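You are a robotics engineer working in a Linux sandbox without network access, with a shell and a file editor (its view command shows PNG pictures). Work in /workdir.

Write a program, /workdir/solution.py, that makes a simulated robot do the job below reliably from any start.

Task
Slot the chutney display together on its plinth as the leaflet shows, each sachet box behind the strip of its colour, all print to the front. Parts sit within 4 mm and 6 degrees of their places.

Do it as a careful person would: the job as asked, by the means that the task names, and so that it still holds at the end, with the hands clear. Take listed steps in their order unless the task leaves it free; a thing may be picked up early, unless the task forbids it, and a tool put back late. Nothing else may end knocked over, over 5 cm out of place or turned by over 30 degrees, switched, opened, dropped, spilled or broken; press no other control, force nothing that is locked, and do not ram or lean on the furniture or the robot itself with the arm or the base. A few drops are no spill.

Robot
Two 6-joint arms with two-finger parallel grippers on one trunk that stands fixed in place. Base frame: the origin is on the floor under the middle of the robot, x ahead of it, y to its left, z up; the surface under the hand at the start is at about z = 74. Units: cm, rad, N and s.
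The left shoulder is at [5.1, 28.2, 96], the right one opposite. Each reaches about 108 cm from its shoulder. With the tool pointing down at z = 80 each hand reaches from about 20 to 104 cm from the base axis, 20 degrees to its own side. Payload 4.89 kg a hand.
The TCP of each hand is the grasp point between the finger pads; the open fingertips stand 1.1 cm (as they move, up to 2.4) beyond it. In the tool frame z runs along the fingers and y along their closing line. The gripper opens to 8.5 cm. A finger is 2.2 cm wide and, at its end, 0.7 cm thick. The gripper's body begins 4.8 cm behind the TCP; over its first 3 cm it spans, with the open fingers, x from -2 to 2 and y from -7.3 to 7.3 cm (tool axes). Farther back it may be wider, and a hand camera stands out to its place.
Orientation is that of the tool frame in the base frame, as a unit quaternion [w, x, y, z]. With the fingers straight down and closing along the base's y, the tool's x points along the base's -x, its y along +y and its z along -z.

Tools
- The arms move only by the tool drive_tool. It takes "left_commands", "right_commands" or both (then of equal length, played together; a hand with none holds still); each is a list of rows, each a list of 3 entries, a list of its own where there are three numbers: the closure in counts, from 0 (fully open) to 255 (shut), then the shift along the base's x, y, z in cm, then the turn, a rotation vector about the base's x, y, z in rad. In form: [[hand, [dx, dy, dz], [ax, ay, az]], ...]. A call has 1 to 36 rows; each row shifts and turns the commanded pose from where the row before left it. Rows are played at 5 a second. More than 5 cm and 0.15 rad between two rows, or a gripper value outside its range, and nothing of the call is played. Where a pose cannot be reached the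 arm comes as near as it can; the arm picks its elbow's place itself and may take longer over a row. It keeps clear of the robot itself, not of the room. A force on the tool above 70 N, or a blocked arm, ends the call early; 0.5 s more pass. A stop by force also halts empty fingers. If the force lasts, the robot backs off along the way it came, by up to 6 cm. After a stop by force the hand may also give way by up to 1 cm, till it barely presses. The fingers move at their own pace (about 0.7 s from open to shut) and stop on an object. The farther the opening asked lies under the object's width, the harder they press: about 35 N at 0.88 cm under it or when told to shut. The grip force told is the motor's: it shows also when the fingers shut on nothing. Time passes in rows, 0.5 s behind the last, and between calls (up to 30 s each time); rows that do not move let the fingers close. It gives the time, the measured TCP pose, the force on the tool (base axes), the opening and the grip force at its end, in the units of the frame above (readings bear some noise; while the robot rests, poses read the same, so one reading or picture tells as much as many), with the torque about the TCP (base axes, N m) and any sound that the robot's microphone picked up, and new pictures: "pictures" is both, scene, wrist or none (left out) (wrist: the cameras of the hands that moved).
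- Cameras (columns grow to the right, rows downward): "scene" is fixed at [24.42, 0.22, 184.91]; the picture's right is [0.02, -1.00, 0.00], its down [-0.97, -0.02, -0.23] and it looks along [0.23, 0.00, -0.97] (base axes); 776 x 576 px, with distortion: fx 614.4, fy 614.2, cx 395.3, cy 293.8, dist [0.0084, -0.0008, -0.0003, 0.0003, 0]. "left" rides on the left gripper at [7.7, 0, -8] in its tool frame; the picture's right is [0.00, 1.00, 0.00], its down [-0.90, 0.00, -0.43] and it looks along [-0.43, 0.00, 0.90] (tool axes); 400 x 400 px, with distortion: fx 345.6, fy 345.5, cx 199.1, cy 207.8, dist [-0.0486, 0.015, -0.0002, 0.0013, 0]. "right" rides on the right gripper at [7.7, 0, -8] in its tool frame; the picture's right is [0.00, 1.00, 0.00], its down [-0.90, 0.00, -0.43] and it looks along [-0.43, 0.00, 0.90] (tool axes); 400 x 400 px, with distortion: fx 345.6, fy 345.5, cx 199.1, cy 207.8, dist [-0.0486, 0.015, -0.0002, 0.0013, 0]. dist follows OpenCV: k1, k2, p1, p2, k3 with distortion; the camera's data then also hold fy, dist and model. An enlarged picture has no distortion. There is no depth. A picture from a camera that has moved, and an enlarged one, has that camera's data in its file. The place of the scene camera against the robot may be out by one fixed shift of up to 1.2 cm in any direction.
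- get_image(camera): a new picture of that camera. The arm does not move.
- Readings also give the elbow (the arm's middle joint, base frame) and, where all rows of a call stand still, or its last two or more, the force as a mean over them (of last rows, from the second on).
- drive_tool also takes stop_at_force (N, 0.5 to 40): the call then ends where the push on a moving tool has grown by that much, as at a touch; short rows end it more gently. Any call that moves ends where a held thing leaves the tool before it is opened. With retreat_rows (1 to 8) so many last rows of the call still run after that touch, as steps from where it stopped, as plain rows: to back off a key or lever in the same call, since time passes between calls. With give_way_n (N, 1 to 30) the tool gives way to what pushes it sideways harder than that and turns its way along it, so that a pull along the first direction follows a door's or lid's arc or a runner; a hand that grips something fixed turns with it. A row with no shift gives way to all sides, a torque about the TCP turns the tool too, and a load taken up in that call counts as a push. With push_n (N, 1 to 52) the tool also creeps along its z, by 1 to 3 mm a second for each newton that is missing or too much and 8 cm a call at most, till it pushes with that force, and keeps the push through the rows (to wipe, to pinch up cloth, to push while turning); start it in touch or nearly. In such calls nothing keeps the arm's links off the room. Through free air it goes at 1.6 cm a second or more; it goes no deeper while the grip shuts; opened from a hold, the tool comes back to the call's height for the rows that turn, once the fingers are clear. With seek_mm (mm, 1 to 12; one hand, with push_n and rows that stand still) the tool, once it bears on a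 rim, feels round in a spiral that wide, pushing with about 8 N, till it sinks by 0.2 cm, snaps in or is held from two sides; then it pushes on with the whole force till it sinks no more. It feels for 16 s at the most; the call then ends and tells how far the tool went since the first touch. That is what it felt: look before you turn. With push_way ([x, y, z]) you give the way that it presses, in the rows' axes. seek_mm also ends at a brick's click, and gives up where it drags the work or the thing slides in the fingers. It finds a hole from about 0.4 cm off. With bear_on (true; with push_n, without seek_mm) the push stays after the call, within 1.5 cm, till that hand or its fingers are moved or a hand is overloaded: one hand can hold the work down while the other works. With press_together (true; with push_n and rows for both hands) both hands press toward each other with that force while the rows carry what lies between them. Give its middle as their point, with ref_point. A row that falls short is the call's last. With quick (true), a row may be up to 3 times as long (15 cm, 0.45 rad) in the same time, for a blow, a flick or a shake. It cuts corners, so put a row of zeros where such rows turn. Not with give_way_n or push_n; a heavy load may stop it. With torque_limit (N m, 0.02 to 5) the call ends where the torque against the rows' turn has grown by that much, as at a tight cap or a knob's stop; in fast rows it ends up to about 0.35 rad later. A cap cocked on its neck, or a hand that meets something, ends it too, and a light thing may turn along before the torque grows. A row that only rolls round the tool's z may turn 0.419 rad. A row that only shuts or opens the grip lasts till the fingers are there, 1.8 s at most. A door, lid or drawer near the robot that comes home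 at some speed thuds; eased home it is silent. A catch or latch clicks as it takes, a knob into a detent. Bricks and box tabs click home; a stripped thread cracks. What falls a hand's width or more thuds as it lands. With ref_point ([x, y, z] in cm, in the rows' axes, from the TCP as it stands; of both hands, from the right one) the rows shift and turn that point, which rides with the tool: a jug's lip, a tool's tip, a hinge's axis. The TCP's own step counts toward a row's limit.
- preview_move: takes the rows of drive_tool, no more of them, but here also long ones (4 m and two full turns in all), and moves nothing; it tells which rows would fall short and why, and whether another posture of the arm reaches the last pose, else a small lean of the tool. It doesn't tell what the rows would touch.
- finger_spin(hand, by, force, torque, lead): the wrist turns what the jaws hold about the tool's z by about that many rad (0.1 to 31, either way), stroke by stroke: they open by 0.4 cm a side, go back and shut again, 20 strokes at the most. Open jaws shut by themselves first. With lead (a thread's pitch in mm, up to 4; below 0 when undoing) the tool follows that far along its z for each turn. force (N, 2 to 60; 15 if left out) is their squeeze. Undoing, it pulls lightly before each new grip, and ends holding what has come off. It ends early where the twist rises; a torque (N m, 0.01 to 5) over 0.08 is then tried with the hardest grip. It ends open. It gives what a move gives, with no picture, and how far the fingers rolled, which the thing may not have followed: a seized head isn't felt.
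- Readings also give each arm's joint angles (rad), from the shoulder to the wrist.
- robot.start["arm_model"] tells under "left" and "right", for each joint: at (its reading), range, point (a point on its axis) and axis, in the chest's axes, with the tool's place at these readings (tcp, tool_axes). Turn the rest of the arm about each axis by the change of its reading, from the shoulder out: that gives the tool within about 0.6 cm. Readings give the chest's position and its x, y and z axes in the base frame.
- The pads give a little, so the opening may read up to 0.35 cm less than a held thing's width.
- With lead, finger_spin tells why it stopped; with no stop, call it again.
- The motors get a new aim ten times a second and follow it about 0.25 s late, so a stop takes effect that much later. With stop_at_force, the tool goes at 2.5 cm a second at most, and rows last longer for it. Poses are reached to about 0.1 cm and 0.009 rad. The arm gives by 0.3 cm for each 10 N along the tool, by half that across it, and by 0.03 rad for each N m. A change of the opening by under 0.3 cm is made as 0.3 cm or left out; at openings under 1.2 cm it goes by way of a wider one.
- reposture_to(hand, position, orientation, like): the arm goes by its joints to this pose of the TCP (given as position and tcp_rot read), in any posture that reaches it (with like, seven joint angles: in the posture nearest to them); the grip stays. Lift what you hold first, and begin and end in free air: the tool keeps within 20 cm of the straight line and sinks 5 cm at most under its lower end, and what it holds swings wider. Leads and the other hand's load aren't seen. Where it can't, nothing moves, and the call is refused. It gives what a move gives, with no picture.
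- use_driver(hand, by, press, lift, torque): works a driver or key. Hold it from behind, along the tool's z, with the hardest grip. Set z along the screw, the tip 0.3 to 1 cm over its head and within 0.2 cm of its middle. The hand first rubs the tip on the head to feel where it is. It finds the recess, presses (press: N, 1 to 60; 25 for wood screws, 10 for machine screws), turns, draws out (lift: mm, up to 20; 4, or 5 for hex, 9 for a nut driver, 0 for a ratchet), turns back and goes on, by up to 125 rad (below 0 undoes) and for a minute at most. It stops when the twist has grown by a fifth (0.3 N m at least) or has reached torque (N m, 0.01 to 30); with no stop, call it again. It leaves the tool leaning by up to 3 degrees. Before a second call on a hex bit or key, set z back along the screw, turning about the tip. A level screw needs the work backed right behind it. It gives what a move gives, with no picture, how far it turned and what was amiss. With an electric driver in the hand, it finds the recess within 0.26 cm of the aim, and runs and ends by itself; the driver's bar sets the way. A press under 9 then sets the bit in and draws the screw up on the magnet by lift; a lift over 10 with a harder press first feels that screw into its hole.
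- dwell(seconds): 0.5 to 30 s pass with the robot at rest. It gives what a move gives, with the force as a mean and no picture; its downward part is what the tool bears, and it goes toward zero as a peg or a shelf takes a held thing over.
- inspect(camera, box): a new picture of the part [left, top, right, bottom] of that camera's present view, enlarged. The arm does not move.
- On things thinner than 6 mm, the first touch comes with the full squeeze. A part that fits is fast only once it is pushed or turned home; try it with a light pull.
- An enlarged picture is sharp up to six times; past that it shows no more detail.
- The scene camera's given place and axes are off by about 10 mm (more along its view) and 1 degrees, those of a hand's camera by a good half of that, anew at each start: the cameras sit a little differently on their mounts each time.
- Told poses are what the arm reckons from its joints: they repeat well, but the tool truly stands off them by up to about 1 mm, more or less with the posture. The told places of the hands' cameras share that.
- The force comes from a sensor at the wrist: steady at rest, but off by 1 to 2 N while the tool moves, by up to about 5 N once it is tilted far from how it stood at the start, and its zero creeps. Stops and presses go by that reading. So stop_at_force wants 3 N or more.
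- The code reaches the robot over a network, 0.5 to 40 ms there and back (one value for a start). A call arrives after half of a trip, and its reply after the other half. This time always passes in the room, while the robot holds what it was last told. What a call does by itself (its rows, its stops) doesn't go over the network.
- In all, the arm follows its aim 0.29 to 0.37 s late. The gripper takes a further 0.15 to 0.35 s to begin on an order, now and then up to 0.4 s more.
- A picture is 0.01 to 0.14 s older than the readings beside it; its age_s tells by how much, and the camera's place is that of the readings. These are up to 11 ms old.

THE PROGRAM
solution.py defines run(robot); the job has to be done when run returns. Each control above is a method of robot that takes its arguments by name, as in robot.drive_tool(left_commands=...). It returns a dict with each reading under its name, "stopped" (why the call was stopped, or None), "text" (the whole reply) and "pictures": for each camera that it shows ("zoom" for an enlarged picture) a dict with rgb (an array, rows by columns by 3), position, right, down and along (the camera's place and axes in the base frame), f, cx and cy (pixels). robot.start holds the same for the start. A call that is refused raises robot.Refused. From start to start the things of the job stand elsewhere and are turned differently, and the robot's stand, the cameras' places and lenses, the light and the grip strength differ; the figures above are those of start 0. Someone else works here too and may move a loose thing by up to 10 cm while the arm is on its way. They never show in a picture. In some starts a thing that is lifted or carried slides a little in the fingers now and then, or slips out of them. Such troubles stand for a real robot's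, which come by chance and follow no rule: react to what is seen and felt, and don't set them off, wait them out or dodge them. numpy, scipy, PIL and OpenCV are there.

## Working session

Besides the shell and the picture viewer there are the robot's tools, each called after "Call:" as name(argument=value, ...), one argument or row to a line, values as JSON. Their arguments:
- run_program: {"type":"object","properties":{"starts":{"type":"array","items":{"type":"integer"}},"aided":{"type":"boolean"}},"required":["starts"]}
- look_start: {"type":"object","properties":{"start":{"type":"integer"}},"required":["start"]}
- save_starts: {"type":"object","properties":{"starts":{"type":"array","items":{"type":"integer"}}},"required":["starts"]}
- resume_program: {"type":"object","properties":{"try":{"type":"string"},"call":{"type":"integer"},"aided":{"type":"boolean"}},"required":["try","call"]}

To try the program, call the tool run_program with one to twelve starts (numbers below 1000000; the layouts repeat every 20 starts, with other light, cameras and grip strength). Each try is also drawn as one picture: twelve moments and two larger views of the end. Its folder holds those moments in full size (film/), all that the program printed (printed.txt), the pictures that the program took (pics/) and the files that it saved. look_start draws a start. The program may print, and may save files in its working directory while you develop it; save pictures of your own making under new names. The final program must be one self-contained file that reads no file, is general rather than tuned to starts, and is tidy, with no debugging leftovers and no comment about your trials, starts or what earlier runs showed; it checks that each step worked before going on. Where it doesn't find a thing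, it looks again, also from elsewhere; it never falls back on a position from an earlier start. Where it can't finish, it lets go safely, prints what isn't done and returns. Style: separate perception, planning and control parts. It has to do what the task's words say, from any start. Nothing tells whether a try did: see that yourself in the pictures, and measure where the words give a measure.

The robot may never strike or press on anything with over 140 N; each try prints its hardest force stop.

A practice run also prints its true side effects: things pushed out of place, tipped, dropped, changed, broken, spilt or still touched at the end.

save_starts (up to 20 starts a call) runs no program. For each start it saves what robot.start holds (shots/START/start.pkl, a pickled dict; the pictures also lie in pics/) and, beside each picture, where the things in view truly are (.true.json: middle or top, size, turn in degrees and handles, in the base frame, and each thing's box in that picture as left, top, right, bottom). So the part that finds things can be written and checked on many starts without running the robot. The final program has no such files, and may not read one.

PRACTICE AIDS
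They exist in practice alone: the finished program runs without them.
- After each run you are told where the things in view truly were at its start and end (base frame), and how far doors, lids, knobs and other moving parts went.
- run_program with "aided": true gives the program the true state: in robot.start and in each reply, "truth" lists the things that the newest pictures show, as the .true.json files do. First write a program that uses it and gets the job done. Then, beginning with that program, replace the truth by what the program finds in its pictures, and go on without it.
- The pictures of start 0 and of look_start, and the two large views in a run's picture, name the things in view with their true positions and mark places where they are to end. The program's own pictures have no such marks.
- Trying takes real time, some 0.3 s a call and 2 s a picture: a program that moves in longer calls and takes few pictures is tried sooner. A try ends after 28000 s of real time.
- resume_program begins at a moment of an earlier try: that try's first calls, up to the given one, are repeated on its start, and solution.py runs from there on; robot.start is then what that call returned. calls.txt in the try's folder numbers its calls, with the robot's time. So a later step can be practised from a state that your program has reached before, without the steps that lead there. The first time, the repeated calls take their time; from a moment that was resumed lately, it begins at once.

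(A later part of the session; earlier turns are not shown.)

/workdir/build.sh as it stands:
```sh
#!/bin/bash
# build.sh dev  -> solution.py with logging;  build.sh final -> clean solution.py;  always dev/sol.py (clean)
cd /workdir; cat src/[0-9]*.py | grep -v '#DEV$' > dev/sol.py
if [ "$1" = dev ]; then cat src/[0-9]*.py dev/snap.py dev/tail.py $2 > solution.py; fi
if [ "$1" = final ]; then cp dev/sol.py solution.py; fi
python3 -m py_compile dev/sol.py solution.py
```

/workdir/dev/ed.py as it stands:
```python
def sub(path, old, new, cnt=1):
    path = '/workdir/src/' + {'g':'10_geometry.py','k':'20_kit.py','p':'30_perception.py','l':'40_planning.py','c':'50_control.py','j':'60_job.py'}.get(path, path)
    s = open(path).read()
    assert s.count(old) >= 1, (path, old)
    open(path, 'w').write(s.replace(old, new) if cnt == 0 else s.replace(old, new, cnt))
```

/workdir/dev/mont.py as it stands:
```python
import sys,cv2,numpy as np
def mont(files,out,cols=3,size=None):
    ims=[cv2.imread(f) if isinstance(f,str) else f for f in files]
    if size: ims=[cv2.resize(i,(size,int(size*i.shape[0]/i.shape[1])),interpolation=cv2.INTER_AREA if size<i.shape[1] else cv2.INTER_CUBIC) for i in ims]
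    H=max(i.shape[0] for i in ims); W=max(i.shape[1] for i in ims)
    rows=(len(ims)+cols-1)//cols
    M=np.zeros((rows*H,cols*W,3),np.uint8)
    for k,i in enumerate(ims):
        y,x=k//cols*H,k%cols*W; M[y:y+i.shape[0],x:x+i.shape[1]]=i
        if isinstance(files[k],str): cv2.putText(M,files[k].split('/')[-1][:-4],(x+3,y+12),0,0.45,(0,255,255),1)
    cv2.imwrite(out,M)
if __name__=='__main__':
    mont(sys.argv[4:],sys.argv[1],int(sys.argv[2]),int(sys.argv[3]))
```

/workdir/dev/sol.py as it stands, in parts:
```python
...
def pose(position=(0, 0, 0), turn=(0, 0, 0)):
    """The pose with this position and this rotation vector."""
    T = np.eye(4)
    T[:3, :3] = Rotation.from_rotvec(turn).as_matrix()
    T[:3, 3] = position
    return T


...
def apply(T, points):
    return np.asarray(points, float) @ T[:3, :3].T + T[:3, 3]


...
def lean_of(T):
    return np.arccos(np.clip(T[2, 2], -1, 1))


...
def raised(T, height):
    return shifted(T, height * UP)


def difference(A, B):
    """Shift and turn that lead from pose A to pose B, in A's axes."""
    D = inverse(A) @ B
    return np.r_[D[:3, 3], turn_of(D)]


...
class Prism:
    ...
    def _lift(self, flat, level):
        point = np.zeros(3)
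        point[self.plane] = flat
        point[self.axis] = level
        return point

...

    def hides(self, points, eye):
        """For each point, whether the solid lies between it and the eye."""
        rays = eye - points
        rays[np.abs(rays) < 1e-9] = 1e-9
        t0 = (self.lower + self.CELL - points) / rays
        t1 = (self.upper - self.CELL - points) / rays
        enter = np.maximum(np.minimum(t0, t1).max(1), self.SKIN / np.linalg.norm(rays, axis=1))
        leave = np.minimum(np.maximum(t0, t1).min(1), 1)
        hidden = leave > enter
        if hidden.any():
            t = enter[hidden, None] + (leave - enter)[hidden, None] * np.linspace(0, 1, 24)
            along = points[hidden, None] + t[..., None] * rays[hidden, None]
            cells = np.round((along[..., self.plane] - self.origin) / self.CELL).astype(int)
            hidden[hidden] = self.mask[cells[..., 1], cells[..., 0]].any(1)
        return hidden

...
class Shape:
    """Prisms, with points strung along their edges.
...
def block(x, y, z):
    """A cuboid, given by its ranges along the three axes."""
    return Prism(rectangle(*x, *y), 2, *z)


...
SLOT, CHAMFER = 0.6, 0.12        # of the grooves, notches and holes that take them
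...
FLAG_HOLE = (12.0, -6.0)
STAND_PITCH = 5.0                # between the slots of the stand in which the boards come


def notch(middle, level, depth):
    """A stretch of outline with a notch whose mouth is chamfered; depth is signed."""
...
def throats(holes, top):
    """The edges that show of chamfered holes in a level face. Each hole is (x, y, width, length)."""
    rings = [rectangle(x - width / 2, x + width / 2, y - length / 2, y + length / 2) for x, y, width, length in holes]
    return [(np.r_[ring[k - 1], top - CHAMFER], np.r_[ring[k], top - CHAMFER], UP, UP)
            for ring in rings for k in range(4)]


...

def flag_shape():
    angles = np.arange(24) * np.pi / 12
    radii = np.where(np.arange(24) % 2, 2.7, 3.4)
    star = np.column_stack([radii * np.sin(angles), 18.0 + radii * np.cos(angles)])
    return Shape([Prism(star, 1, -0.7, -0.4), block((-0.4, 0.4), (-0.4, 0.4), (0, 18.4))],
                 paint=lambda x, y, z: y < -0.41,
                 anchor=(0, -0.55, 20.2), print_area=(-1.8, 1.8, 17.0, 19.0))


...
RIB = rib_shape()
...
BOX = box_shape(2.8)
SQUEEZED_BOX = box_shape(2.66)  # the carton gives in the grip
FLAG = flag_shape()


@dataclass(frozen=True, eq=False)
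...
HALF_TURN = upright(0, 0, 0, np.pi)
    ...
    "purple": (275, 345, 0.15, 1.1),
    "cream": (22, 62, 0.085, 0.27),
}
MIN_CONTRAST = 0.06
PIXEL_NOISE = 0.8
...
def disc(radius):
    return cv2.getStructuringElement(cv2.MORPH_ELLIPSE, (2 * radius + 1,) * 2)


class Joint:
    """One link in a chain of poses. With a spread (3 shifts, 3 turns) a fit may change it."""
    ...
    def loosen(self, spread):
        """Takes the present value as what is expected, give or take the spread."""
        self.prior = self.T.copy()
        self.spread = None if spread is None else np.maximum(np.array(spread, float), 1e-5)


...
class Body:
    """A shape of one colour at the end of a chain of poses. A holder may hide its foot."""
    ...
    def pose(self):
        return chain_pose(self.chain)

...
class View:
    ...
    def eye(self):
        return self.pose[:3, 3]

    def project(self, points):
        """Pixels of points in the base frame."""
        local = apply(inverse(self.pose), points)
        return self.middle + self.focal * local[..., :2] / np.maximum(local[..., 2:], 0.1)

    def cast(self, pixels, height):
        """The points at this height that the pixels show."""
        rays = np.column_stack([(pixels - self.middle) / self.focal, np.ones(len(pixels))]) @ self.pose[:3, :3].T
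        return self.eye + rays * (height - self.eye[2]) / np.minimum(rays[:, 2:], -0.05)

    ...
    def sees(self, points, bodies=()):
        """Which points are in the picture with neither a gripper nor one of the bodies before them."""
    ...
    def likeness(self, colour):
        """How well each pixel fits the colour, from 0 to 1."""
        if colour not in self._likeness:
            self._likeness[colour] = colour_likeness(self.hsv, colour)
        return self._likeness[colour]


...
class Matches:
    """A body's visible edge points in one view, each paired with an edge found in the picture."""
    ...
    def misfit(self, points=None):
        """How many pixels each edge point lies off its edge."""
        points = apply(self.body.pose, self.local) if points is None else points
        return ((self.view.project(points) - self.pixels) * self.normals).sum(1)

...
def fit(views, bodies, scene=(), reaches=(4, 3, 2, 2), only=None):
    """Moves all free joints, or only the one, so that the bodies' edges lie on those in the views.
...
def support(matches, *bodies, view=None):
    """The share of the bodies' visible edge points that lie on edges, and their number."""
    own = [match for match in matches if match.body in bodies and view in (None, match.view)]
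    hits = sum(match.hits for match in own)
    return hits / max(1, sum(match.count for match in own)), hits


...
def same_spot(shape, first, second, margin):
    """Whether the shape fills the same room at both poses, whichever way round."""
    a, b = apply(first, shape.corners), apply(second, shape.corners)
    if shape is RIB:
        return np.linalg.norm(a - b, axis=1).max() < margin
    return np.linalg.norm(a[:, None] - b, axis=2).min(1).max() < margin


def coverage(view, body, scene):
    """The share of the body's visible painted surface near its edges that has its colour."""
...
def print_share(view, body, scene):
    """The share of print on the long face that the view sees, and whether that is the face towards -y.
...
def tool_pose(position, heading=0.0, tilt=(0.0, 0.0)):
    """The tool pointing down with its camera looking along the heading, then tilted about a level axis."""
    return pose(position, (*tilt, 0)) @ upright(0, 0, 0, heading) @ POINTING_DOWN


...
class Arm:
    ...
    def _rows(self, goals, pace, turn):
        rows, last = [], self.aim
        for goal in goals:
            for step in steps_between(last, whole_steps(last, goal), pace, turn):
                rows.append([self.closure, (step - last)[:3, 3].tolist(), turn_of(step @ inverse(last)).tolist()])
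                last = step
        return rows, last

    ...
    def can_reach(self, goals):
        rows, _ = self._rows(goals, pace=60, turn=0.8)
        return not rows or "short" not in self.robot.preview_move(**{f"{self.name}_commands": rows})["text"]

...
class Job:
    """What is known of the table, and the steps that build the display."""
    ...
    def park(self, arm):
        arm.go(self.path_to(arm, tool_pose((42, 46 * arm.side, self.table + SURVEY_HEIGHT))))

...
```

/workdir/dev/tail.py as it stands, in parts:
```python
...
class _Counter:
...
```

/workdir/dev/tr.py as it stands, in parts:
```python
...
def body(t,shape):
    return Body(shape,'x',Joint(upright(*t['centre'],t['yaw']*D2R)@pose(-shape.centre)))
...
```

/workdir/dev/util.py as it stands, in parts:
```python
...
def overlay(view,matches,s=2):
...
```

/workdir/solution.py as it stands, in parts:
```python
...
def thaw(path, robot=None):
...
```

View /workdir/runs/027_start19/film.png

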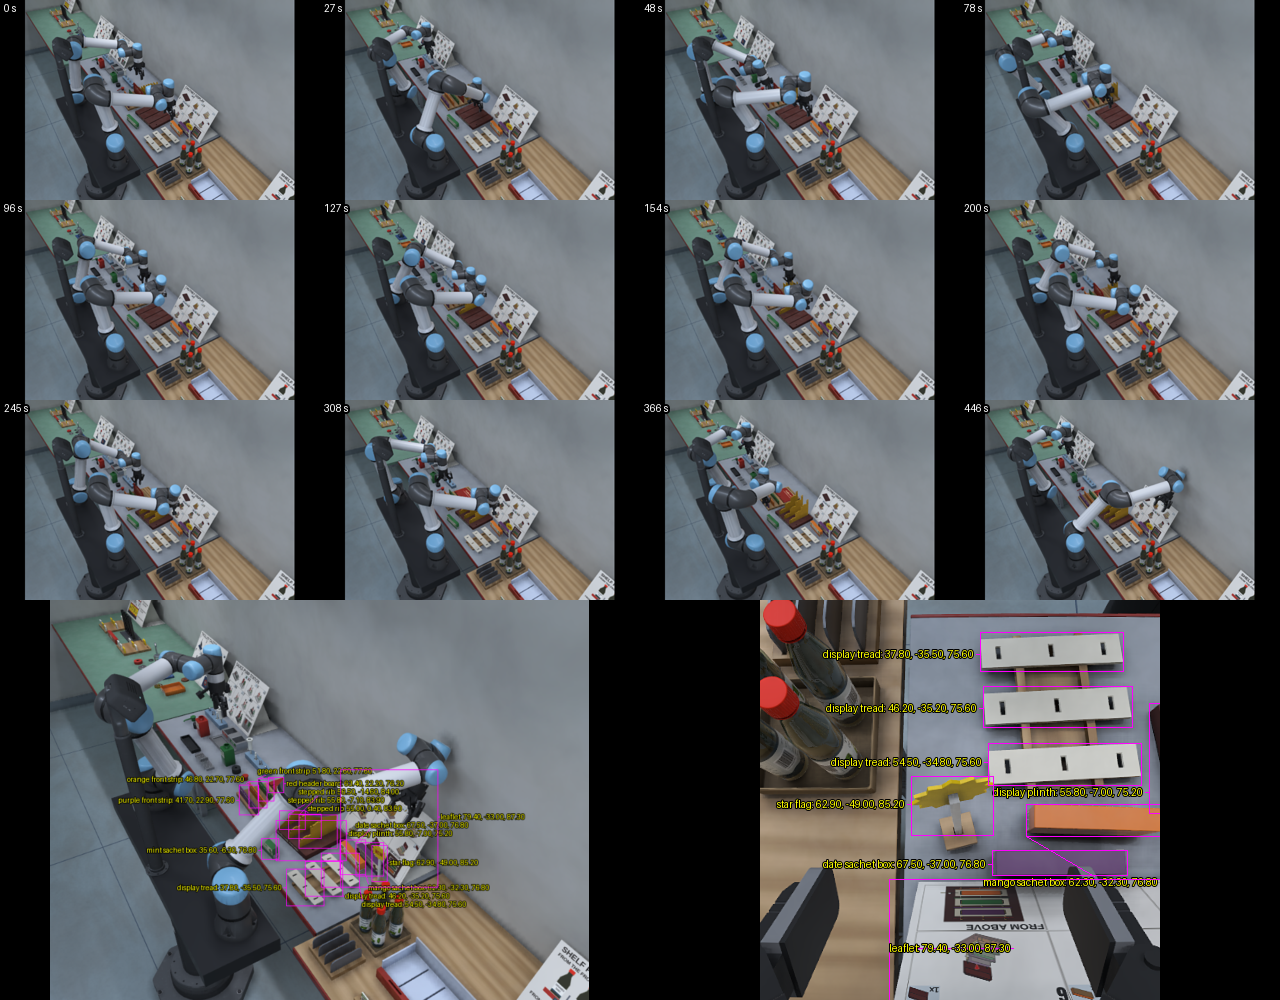

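```bash
cd /workdir && ls runs/027_start19/film | head -20; ls runs/027*/f_*.pkl | wc -l; python3 - <<'E'
import sys; sys.path.insert(0,'/workdir/dev')
from util import *
rows=[]
for f in ['027_start16/f_left_rib','027_start17/f_header','027_start17/f_purple_strip','027_start0/f_header','027_start0/f_flag']:
    part,last,views,scene,truth=thaw('runs/%s.pkl'%f)
    ims=[cv2.resize(overlay(v,[],1),(330,330)) for v in views]
    while len(ims)<4: ims.append(ims[0]*0)
    rows.append(np.hstack(ims))
cv2.imwrite('/tmp/a.jpg',np.vstack(rows))
E
```

```text
00_0s.png
01_27s.png
02_48s.png
03_78s.png
04_96s.png
05_127s.png
06_154s.png
07_200s.png
08_245s.png
09_308s.png
10_366s.png
11_446s.png
23
```

View /tmp/a.jpg

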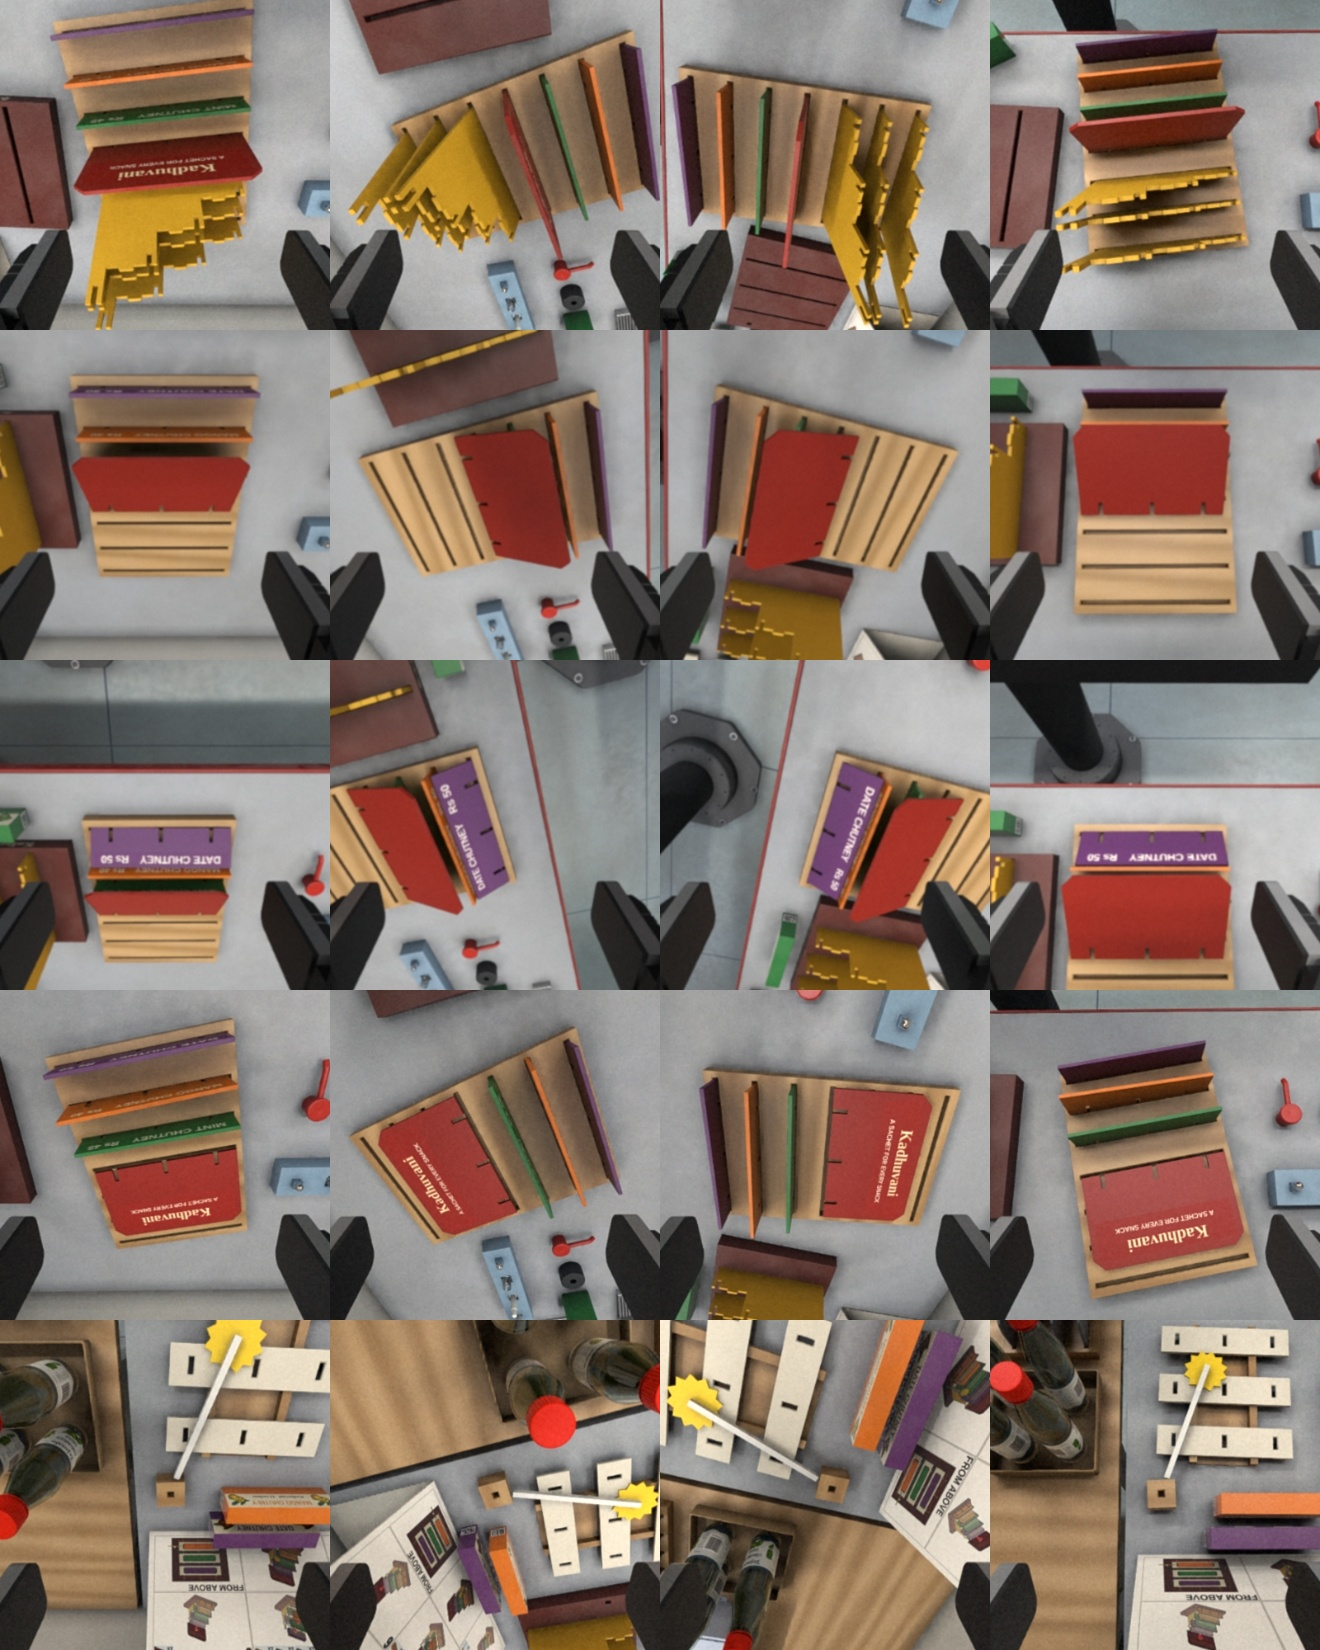

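```bash
cd /workdir && cat > dev/exp_a.py <<'E'
def experiment(robot):
    job = Job(_Counter(robot))
    for arm in (job.left, job.right): job.park(arm)
    for arm in (job.left, job.right):
        for name, tilt in (('fwd35', (0, -35)), ('fwd50', (0, -50))):
            for heading in (90, -90):
                out = []
                for y in (20, 32, 44):
                    s = ''
                    for x in range(26, 58, 4):
                        goal = tool_pose((x, y, 75.6), np.radians(heading), np.radians(tilt))
                        s += '#' if arm.can_reach([raised(goal, 25), goal]) else '.'
                    out.append(s)
                print(arm.name, name, heading, ' '.join(out))
    goal = tool_pose((30, 32, 75.6), np.radians(90), np.radians((0, -35))); print(goal[:3, 2])
    for arm in (job.left, job.right):
        rows, _ = arm._rows([raised(goal, 25), goal], pace=60, turn=0.8); print(robot.preview_move(**{arm.name + '_commands': rows})['text'][:400])
E
./build.sh dev dev/exp_a.py
```

```text
(no output)
```

Call:
run_program(
  starts=[17],
  aided=true,
)

```text
start 17: the program ran to its end; ended at 6 s after 196 calls; force stops 0; side effects: none; picture: runs/028_start17/film.png
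truly, at the start (base frame, cm): display plinth middle [57.5, 0.0, 75.2], turned -90.0 degrees; stepped rib middle [63.6, 27.7, 84.0], turned -90.0 degrees; stepped rib middle [68.6, 27.7, 84.0], turned -90.0 degrees; stepped rib middle [73.6, 27.7, 84.0], turned -90.0 degrees; display tread middle [40.3, -28.2, 75.6], turned -91.0 degrees; orange front strip middle [48.6, 27.7, 77.6], turned -90.0 degrees; mango sachet box middle [67.3, -24.3, 76.8], turned -93.0 degrees; display tread middle [48.5, -28.4, 75.6], turned -91.0 degrees; green front strip middle [53.6, 27.7, 77.6], turned -90.0 degrees; mint sachet box middle [42.3, -0.1, 76.8], turned -90.0 degrees; display tread middle [56.8, -28.6, 75.6], turned -91.0 degrees; purple front strip middle [43.6, 27.7, 77.6], turned -90.0 degrees; date sachet box middle [72.2, -26.8, 76.8], turned -89.0 degrees; red header board middle [58.6, 27.7, 81.1], turned -90.0 degrees; star flag middle [63.7, -39.8, 85.2], turned -88.0 degrees; flag foot middle [64.3, -39.8, 75.5], turned -88.0 degrees
truly, at the end (base frame, cm): display plinth middle [57.5, 0.0, 75.2], turned -90.0 degrees; stepped rib middle [63.6, 27.7, 84.0], turned -90.0 degrees; stepped rib middle [68.6, 27.7, 84.0], turned -90.0 degrees; stepped rib middle [73.6, 27.7, 84.0], turned -90.0 degrees; display tread middle [40.3, -28.2, 75.6], turned -91.0 degrees; orange front strip middle [48.6, 27.7, 77.6], turned -90.0 degrees; mango sachet box middle [67.3, -24.3, 76.8], turned -93.0 degrees; display tread middle [48.5, -28.4, 75.6], turned -91.0 degrees; green front strip middle [53.6, 27.7, 77.6], turned -90.0 degrees; mint sachet box middle [42.3, -0.1, 76.8], turned -90.0 degrees; display tread middle [56.8, -28.6, 75.6], turned -91.0 degrees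; purple front strip middle [43.6, 27.7, 77.6], turned -90.0 degrees; date sachet box middle [72.2, -26.8, 76.8], turned -89.0 degrees; red header board middle [58.6, 27.7, 81.1], turned -90.0 degrees; star flag middle [63.7, -39.8, 85.2], turned -88.0 degrees; coriander sauce bottle middle [51.2, -54.2, 84.2], turned -55.0 degrees
left fwd35 90 ...##### .....### ......##
left fwd35 -90 ...##### .....### ......##
left fwd50 90 .....### ......## .......#
left fwd50 -90 .....### ......## .......#
right fwd35 90 ...##### ....#### ........
right fwd35 -90 ...##### ....#### ........
right fwd50 90 ....#### .....### ......#.
right fwd50 -90 ....#### .....### ......#.
[ 0.57  0.   -0.82]
left hand would fall short: row 4 (row 4: the arm would meet the robot's body; short by 22.0 cm and 0.0 rad; no clear posture reaches the last pose from here; it does with the tool turned by [0.157, 0.192, 0.105] rad about the base axes)
right hand would fall short: row 3, 4 (row 3: the arm would meet the other arm; short by 0.4 cm and 0.017 rad; no clear posture reaches the last pose from here; it does with the tool turned by [0.0, 0.524, 0.0] rad about the base axes)
```

```bash
cd /workdir && python3 - <<'E'
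import sys; sys.path.insert(0,'/workdir/dev')
from ed import sub
sub('g','''    def hides(self, points, eye):
        """For each point, whether the solid lies between it and the eye."""''','''    def patches(self, spacing):
        """Yields patches that tile the surface: the middle of each, and its outward normal times its area."""
        counts = np.ceil((self.upper - self.lower) / spacing)
        cell = (self.upper - self.lower) / counts
        *across, levels = (self.lower[k] + (np.arange(counts[k]) + 0.5) * cell[k] for k in self.plane + [self.axis])
        for flat in itertools.product(*across):
            if cv2.pointPolygonTest(self.ring.astype(np.float32), flat, False) > 0:
                for level, sign in ((self.low, -1), (self.high, 1)):
                    yield self._lift(flat, level), self._lift((0, 0), sign * cell[self.plane].prod())
        for corner, side in zip(self.ring, np.roll(self.ring, -1, axis=0) - self.ring):
            count = int(np.ceil(np.linalg.norm(side) / spacing))
            area = self._lift((side[1], -side[0]), 0) * cell[self.axis] / count
            for k, level in itertools.product(range(count), levels):
                yield self._lift(corner + side * (k + 0.5) / count, level), area

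    def hides(self, points, eye):
        """For each point, whether the solid lies between it and the eye."""''')
sub('k','''def flag_shape():''','''def stand_shape():
    marks = throats([(0, y, 21.2, SLOT) for y in STAND_SLOTS], STAND_TOP)
    return Shape([block((-11.5, 11.5), (-16.5, 16.5), (0, STAND_TOP))], 0.7, marks)


def flag_shape():''')
sub('k','''STAND_PITCH = 5.0                # between the slots of the stand in which the boards come
''','''STAND_PITCH = 5.0                # between the slots of the stand in which the boards come
STAND_SLOTS = STAND_PITCH * np.arange(-3, 4)
STAND_TOP = 2.0
''')
sub('k','FLAG = flag_shape()\n','FLAG = flag_shape()\nSTAND = stand_shape()\n')
sub('p','''    "cream": (22, 62, 0.085, 0.27),
''','''    "cream": (22, 62, 0.085, 0.27),
    "wood": (24, 44, 0.26, 0.58),
''')
open('/workdir/src/35_fallen.py','w').write('''

# ---- Parts that have fallen ----

ANY_PLAY = (0.6, 0.6, 0.6, 0.06, 0.06, 0.06)


def unexplained(view, colour, scene, table):
    """For each pixel: 1 where it has the colour and no known body accounts for that, -1 where it lacks it."""
    mask = cv2.morphologyEx((view.likeness(colour) > 0.4).astype(np.uint8), cv2.MORPH_CLOSE, disc(3))
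    rows, columns = np.nonzero(mask)
    known = np.zeros_like(mask)
    alike = [body for body in scene if body.colour == colour]
    known[rows, columns] = ~view.sees(view.cast(np.column_stack([columns, rows]), table), alike)
    return np.where(mask, 1.0 - cv2.dilate(known, disc(2)), -1.0).astype(np.float32)


class Silhouettes:
    """Rates poses of a part near a spot by how much unexplained colour they cover in some views."""

    SPAN = (56, 56, 26)  # of the room that is searched, in cells of 1 cm

    def __init__(self, views, part, scene, spot):
        self.views, self.shape = views, part.kind.shape
        self.corner = spot - np.array(self.SPAN) * (0.5, 0.5, 0)
        self.cells = self.corner + np.indices(self.SPAN).reshape(3, -1).T + 0.5
        self.visible = [view.sees(self.cells, scene) for view in views]
        self.worth = [unexplained(view, part.colour, scene, spot[2]) for view in views]
        solid = self.shape.prisms[0]
        self.middle = (solid.lower + solid.upper) / 2
        points, areas = np.array(list(solid.patches(0.7 if self.shape is FLAG else 1.2))).transpose(1, 0, 2)
        coloured = areas[:, 1] > -1e-6 if self.shape is BOX else np.ones(len(points), bool)
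        self.points, self.areas = points[coloured], areas[coloured]

    def _worth_at(self, k, points):
        pixels = np.clip(self.views[k].project(points) + 0.5, 0, self.views[k].size - 1).astype(int)
        return self.worth[k][pixels[..., 1], pixels[..., 0]]

    def likely_cells(self):
        """The cells that show the colour in the most views."""
        votes = sum(visible * self._worth_at(k, self.cells) for k, visible in enumerate(self.visible))
        return self.cells[votes >= min(votes.max(), 0.7 * len(self.views))]

    def rate(self, middles, turns):
        """Scores poses, each given by the middle of the coloured solid and a rotation."""
        back = turns.as_matrix().transpose(0, 2, 1)
        points = middles[:, None] + (self.points - self.middle) @ back
        cells = np.ravel_multi_index((points - self.corner).astype(int).T, self.SPAN, mode="clip").T
        scores = 0
        for k, view in enumerate(self.views):
            eyes = np.einsum("nij,nj->ni", back, view.eye - middles)
            facing = eyes @ self.areas.T - ((self.points - self.middle) * self.areas).sum(1)
            worth = np.where(self.visible[k][cells], self._worth_at(k, points), -0.05)
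            scores += (np.maximum(facing, 0) * worth).sum(1) / np.linalg.norm(eyes, axis=1) ** 3
        lowest = middles[:, 2] + ((self.shape.corners - self.middle) @ back)[..., 2].min(1)
        return scores - 0.01 * np.maximum(self.corner[2] - 0.7 - lowest, 0)

    def search(self, last):
        """The best poses, found by improving random ones. Half of these are the last known pose, toppled."""
        rng = np.random.default_rng(0)
        count, brood = 4000, 30
        toppled = (Rotation.from_rotvec(rng.normal(0, (0.05, 0.05, 0.2), (count // 2, 3)))
                   * Rotation.from_matrix(last[:3, :3])
                   * Rotation.from_rotvec(rng.uniform(-2, 2, (count // 2, 1)) * (1, 0, 0)))
        turns = Rotation.concatenate([toppled, Rotation.from_quat(rng.normal(size=(count // 2, 4)))])
        middles = rng.choice(self.likely_cells(), count)
        scores = self.rate(middles, turns)
        for keep, step in zip([40] * 4 + [16] * 6 + [6] * 12, np.geomspace(2.0, 0.1, 22)):
            parents = np.repeat(np.argsort(-scores)[:keep], brood)
            noise = rng.normal(0, step, (len(parents), 6)) * (rng.random((len(parents), 6)) < 0.5)
            noise[::brood] = 0
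            middles = middles[parents] + noise[:, :3]
            turns = turns[parents] * Rotation.from_rotvec(noise[:, 3:] * (0.2, 0.1, 0.1))
            scores = self.rate(middles, turns)
            best = scores.reshape(keep, brood).argmax(1) + brood * np.arange(keep)
            middles, turns, scores = middles[best], turns[best], scores[best]
        log("   silhouettes", 1000 * np.sort(scores)[::-1])  #DEV
        return [pose(middles[k], turns[k].as_rotvec()) @ pose(-self.middle) for k in np.argsort(-scores)]


def twins(shape):
    """The turns of a shape that leave the silhouette of its coloured solid about the same."""
    if shape is RIB:
        return [np.eye(4)]
    solid = shape.prisms[0]
    middle = (solid.lower + solid.upper) / 2
    count = 12 if shape is FLAG else 2
    return [pose(middle, (0, 2 * np.pi * k / count, 0)) @ flip @ pose(-middle)
            for k in range(count) for flip in (np.eye(4), HALF_TURN)]


def print_agrees(views, body, scene):
    """From 1, where the views show print on the body's front only, to -1, where they show it on its back."""
    if body.shape.print_area is None or body.shape is FLAG:
        return 0
    seen = [print_share(view, body, scene) for view in views]
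    votes = [1 if (share > 0.04) == front else -1 for share, front in filter(None, seen)]
    return np.mean(votes) if votes else 0


def locate(views, part, last, scene, spot):
    """The body of a part that lies any way up near the spot, or None. last is its last known pose."""
    shape = part.kind.shape
    poses = []
    for T in Silhouettes(views, part, scene, spot).search(last):
        if len(poses) < 2 and not any(same_spot(shape, T, other, 1.5) for other in poses):
            poses.append(T)
    guesses = [Body(shape, part.colour, Joint(T @ twin, ANY_PLAY)) for T in poses for twin in twins(shape)]
    guesses.sort(key=lambda guess: -support(fit(views, [guess], scene, (9,)), guess)[0])
    rated = []
    for guess in guesses[:8]:
        guess.chain[0].loosen(ANY_PLAY)
        matches = fit(views, [guess], scene, (7, 5, 3, 2))
        share, hits = support(matches, guess)
        cover = np.median([coverage(view, guess, scene) for view in views])
        turned = np.linalg.norm(difference(last, guess.pose)[3:])
        log("      guess %.2f/%d cover %.2f print %.1f turned %.1f" % (share, hits, cover, print_agrees(views, guess, scene), turned), guess.centre)  #DEV
        if share > 0.65 and hits > 100 and cover > 0.7:
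            rated.append((share + 0.1 * print_agrees(views, guess, scene) - 0.04 * turned, guess))
    return max(rated, key=lambda entry: entry[0])[1] if rated else None
''')
E
cat > dev/tf.py <<'E'
import sys; sys.path.insert(0,'/workdir/dev')
src=''.join(open(f).read() for f in sorted(__import__('glob').glob('/workdir/src/[0-9]*.py')))
exec(src); exec(open('/workdir/dev/snap.py').read())
import glob, time
np.set_printoptions(precision=2,suppress=True,linewidth=170)
V='-v' in sys.argv
def log(*a):
    if V: print(*a)
def dump(*a): pass
def pose6(T):
    d = difference(np.eye(4), T); return '[%5.2f %5.2f %5.2f | %5.2f %5.2f %5.2f]' % (*d[:3], *np.degrees(d[3:]))
def overlay(view,bodies,scene):
    im=np.clip(view.image*min(2.0,120/view.image.mean()),0,255).astype(np.uint8)[:,:,::-1].copy()
    for b in bodies:
        m=Matches(view,b,scene+[b],2)
        if m.count:
            for p,o in zip(view.project(apply(b.pose,m.local)),m.found&(abs(m.misfit())<1.2)):
                cv2.circle(im,tuple(np.round(p*4).astype(int).tolist()),4,(255,255,0) if o else (255,0,255),-1,cv2.LINE_AA,2)
    return im
KEY={'left rib': 'rib', 'lowest tread': 'tread', 'orange box': 'mango', 'green box': 'mint','header':'header','flag':'star flag','orange strip':'orange front','purple strip':'purple front','green strip':'green front'}
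E
cat > dev/tf1.py <<'E'
exec(open('/workdir/dev/tf.py').read())
rows=[]
for f in sorted(glob.glob('/workdir/runs/027*/f_*%s*.pkl'%sys.argv[1])):
    part,last,views,scene,truth=thaw(f)
    spot=np.r_[apply(last,part.kind.shape.centre)[:2],74.0]
    t0=time.time(); b=locate(views,part,last,scene,spot); dt=time.time()-t0
    c=[t for t in truth if KEY[part.name] in t['name'] and 'rest' not in t['name']]
    if b:
        t=min(c,key=lambda t:np.linalg.norm(np.array(t['centre'])-b.centre))
        print(f[18:-4].ljust(26),'%.1fs'%dt,'err',b.centre-t['centre'],'tilt %.1f/%d'%(np.degrees(lean_of(b.pose)),t['tilt']),'turned %.0f'%np.degrees(np.linalg.norm(difference(last,b.pose)[3:])))
    else: print(f[18:-4],'NOT FOUND')
    rows.append(np.hstack([overlay(v,[b] if b else [],scene) for v in views]+[np.zeros((400,400,3),np.uint8)]*(4-len(views))))
cv2.imwrite('/tmp/a.jpg',np.vstack(rows[:4]))
E
./build.sh x; python3 dev/tf1.py ''
```

```text
start0/f_flag              1.6s err [-14.08   1.22  -0.65] tilt 88.1/88 turned 91
start0/f_green_box         1.2s err [ 0.07 -0.06  0.09] tilt 1.2/0 turned 1
start0/f_header            2.3s err [ 0.02 -0.05  0.07] tilt 91.7/90 turned 92
start0/f_lowest_tread      1.3s err [-0.01  0.03  0.12] tilt 5.9/0 turned 6
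start0/f_orange_strip      1.5s err [-0.04 -0.07 -0.03] tilt 3.9/4 turned 4
start16/f_left_rib         2.1s err [-0.03 -0.01 -0.05] tilt 16.7/16 turned 17
start17/f_flag             1.8s err [0.03 0.04 0.07] tilt 2.7/2 turned 1
start17/f_header           2.4s err [ 0.04 -0.05 -0.11] tilt 58.3/58 turned 58
start17/f_lowest_tread     1.4s err [0.06 0.03 0.14] tilt 6.2/0 turned 6
start17/f_orange_box       1.0s err [ 0.46 -0.01 -0.16] tilt 9.5/0 turned 9
start17/f_purple_strip     1.6s err [ 0.08 -0.03 -0.06] tilt 58.3/60 turned 58
start18/f_flag             1.3s err [ 0.02  0.02 -0.15] tilt 2.1/2 turned 0
start18/f_green_box        1.3s err [ 0.01  0.03 -0.01] tilt 0.3/0 turned 1
start18/f_header           2.3s err [ 0.    0.02 -0.09] tilt 4.4/5 turned 4
start18/f_lowest_tread     1.3s err [ 0.05 -0.03  0.07] tilt 6.2/0 turned 6
start18/f_purple_strip     1.5s err [ 0.07  0.03 -0.05] tilt 0.7/0 turned 1
start19/f_green_box        1.2s err [ 0.09 -0.    0.01] tilt 0.3/0 turned 0
start19/f_header           2.3s err [ 0.14 -0.01  0.03] tilt 92.0/90 turned 92
start19/f_lowest_tread     1.3s err [-0.02  0.02  0.1 ] tilt 6.7/0 turned 7
start19/f_purple_strip     1.6s err [ 0.29 -0.04 -0.05] tilt 5.9/0 turned 6
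start3/f_left_rib          2.0s err [-0.04  0.03 -0.03] tilt 0.2/0 turned 0
start7/f_left_rib          2.0s err [ 0.14 -0.02 -0.08] tilt 18.4/18 turned 19
start9/f_left_rib NOT FOUND
```

```bash
cd /workdir && python3 - <<'E'
exec(open('/workdir/dev/tf.py').read()); V=True
rows=[]
for f in ['start0/f_flag','start17/f_lowest_tread','start17/f_orange_box','start9/f_left_rib']:
    part,last,views,scene,truth=thaw('runs/027_%s.pkl'%f)
    spot=np.r_[apply(last,part.kind.shape.centre)[:2],74.0]
    print(f); b=locate(views,part,last,scene,spot)
    rows.append(np.hstack([overlay(v,[b] if b else [],scene) for v in views]+[np.zeros((400,400,3),np.uint8)]*(4-len(views))))
cv2.imwrite('/tmp/a.jpg',np.vstack(rows[:4]))
E
```

```text
start0/f_flag
   silhouettes [30.25 29.38 29.15 28.74 28.53 28.41]
      guess 0.81/164 cover 0.82 print 0.0 turned 1.6 [ 34.92 -29.98  75.65]
      guess 0.80/163 cover 0.82 print 0.0 turned 1.6 [ 35.27 -26.21  75.6 ]
      guess 0.79/160 cover 0.82 print 0.0 turned 1.6 [ 34.92 -29.97  75.62]
      guess 0.75/168 cover 0.82 print 0.0 turned 1.7 [ 36.5  -33.42  75.78]
      guess 0.72/172 cover 0.82 print 0.0 turned 1.8 [ 37.45 -23.13  75.66]
      guess 0.74/166 cover 0.82 print 0.0 turned 1.7 [ 36.5  -33.41  75.71]
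      guess 0.72/173 cover 0.82 print 0.0 turned 1.8 [ 37.46 -23.13  75.64]
      guess 0.78/160 cover 0.81 print 0.0 turned 1.6 [ 35.28 -26.2   75.57]
start17/f_lowest_tread
   silhouettes [182.18 181.92 181.88 181.84 181.68 181.31]
      guess 0.98/487 cover 1.00 print 0.0 turned 0.1 [ 39.96 -27.77  75.74]
      guess 0.98/487 cover 1.00 print 0.0 turned 3.1 [ 39.96 -27.77  75.74]
      guess 0.97/388 cover 0.99 print 0.0 turned 3.1 [ 39.95 -27.77  75.78]
      guess 0.97/388 cover 0.99 print 0.0 turned 3.0 [ 39.95 -27.77  75.78]
start17/f_orange_box
   silhouettes [58.46 58.32 58.28 58.09 57.78 57.73]
      guess 0.71/230 cover 1.00 print 1.0 turned 0.2 [ 67.66 -24.01  76.64]
      guess 0.71/230 cover 1.00 print -1.0 turned 3.1 [ 67.66 -24.01  76.64]
      guess 0.71/231 cover 0.00 print 1.0 turned 3.1 [ 67.52 -23.99  76.65]
      guess 0.71/231 cover 0.00 print -1.0 turned 3.0 [ 67.52 -23.99  76.65]
start9/f_left_rib
   silhouettes [81.07 80.44 78.64 74.27 71.97 70.66]
      guess 0.43/332 cover 0.69 print 0.0 turned 0.0 [63.64 28.95 87.66]
      guess 0.36/260 cover 0.68 print 0.0 turned 0.1 [63.97 27.22 87.71]
```

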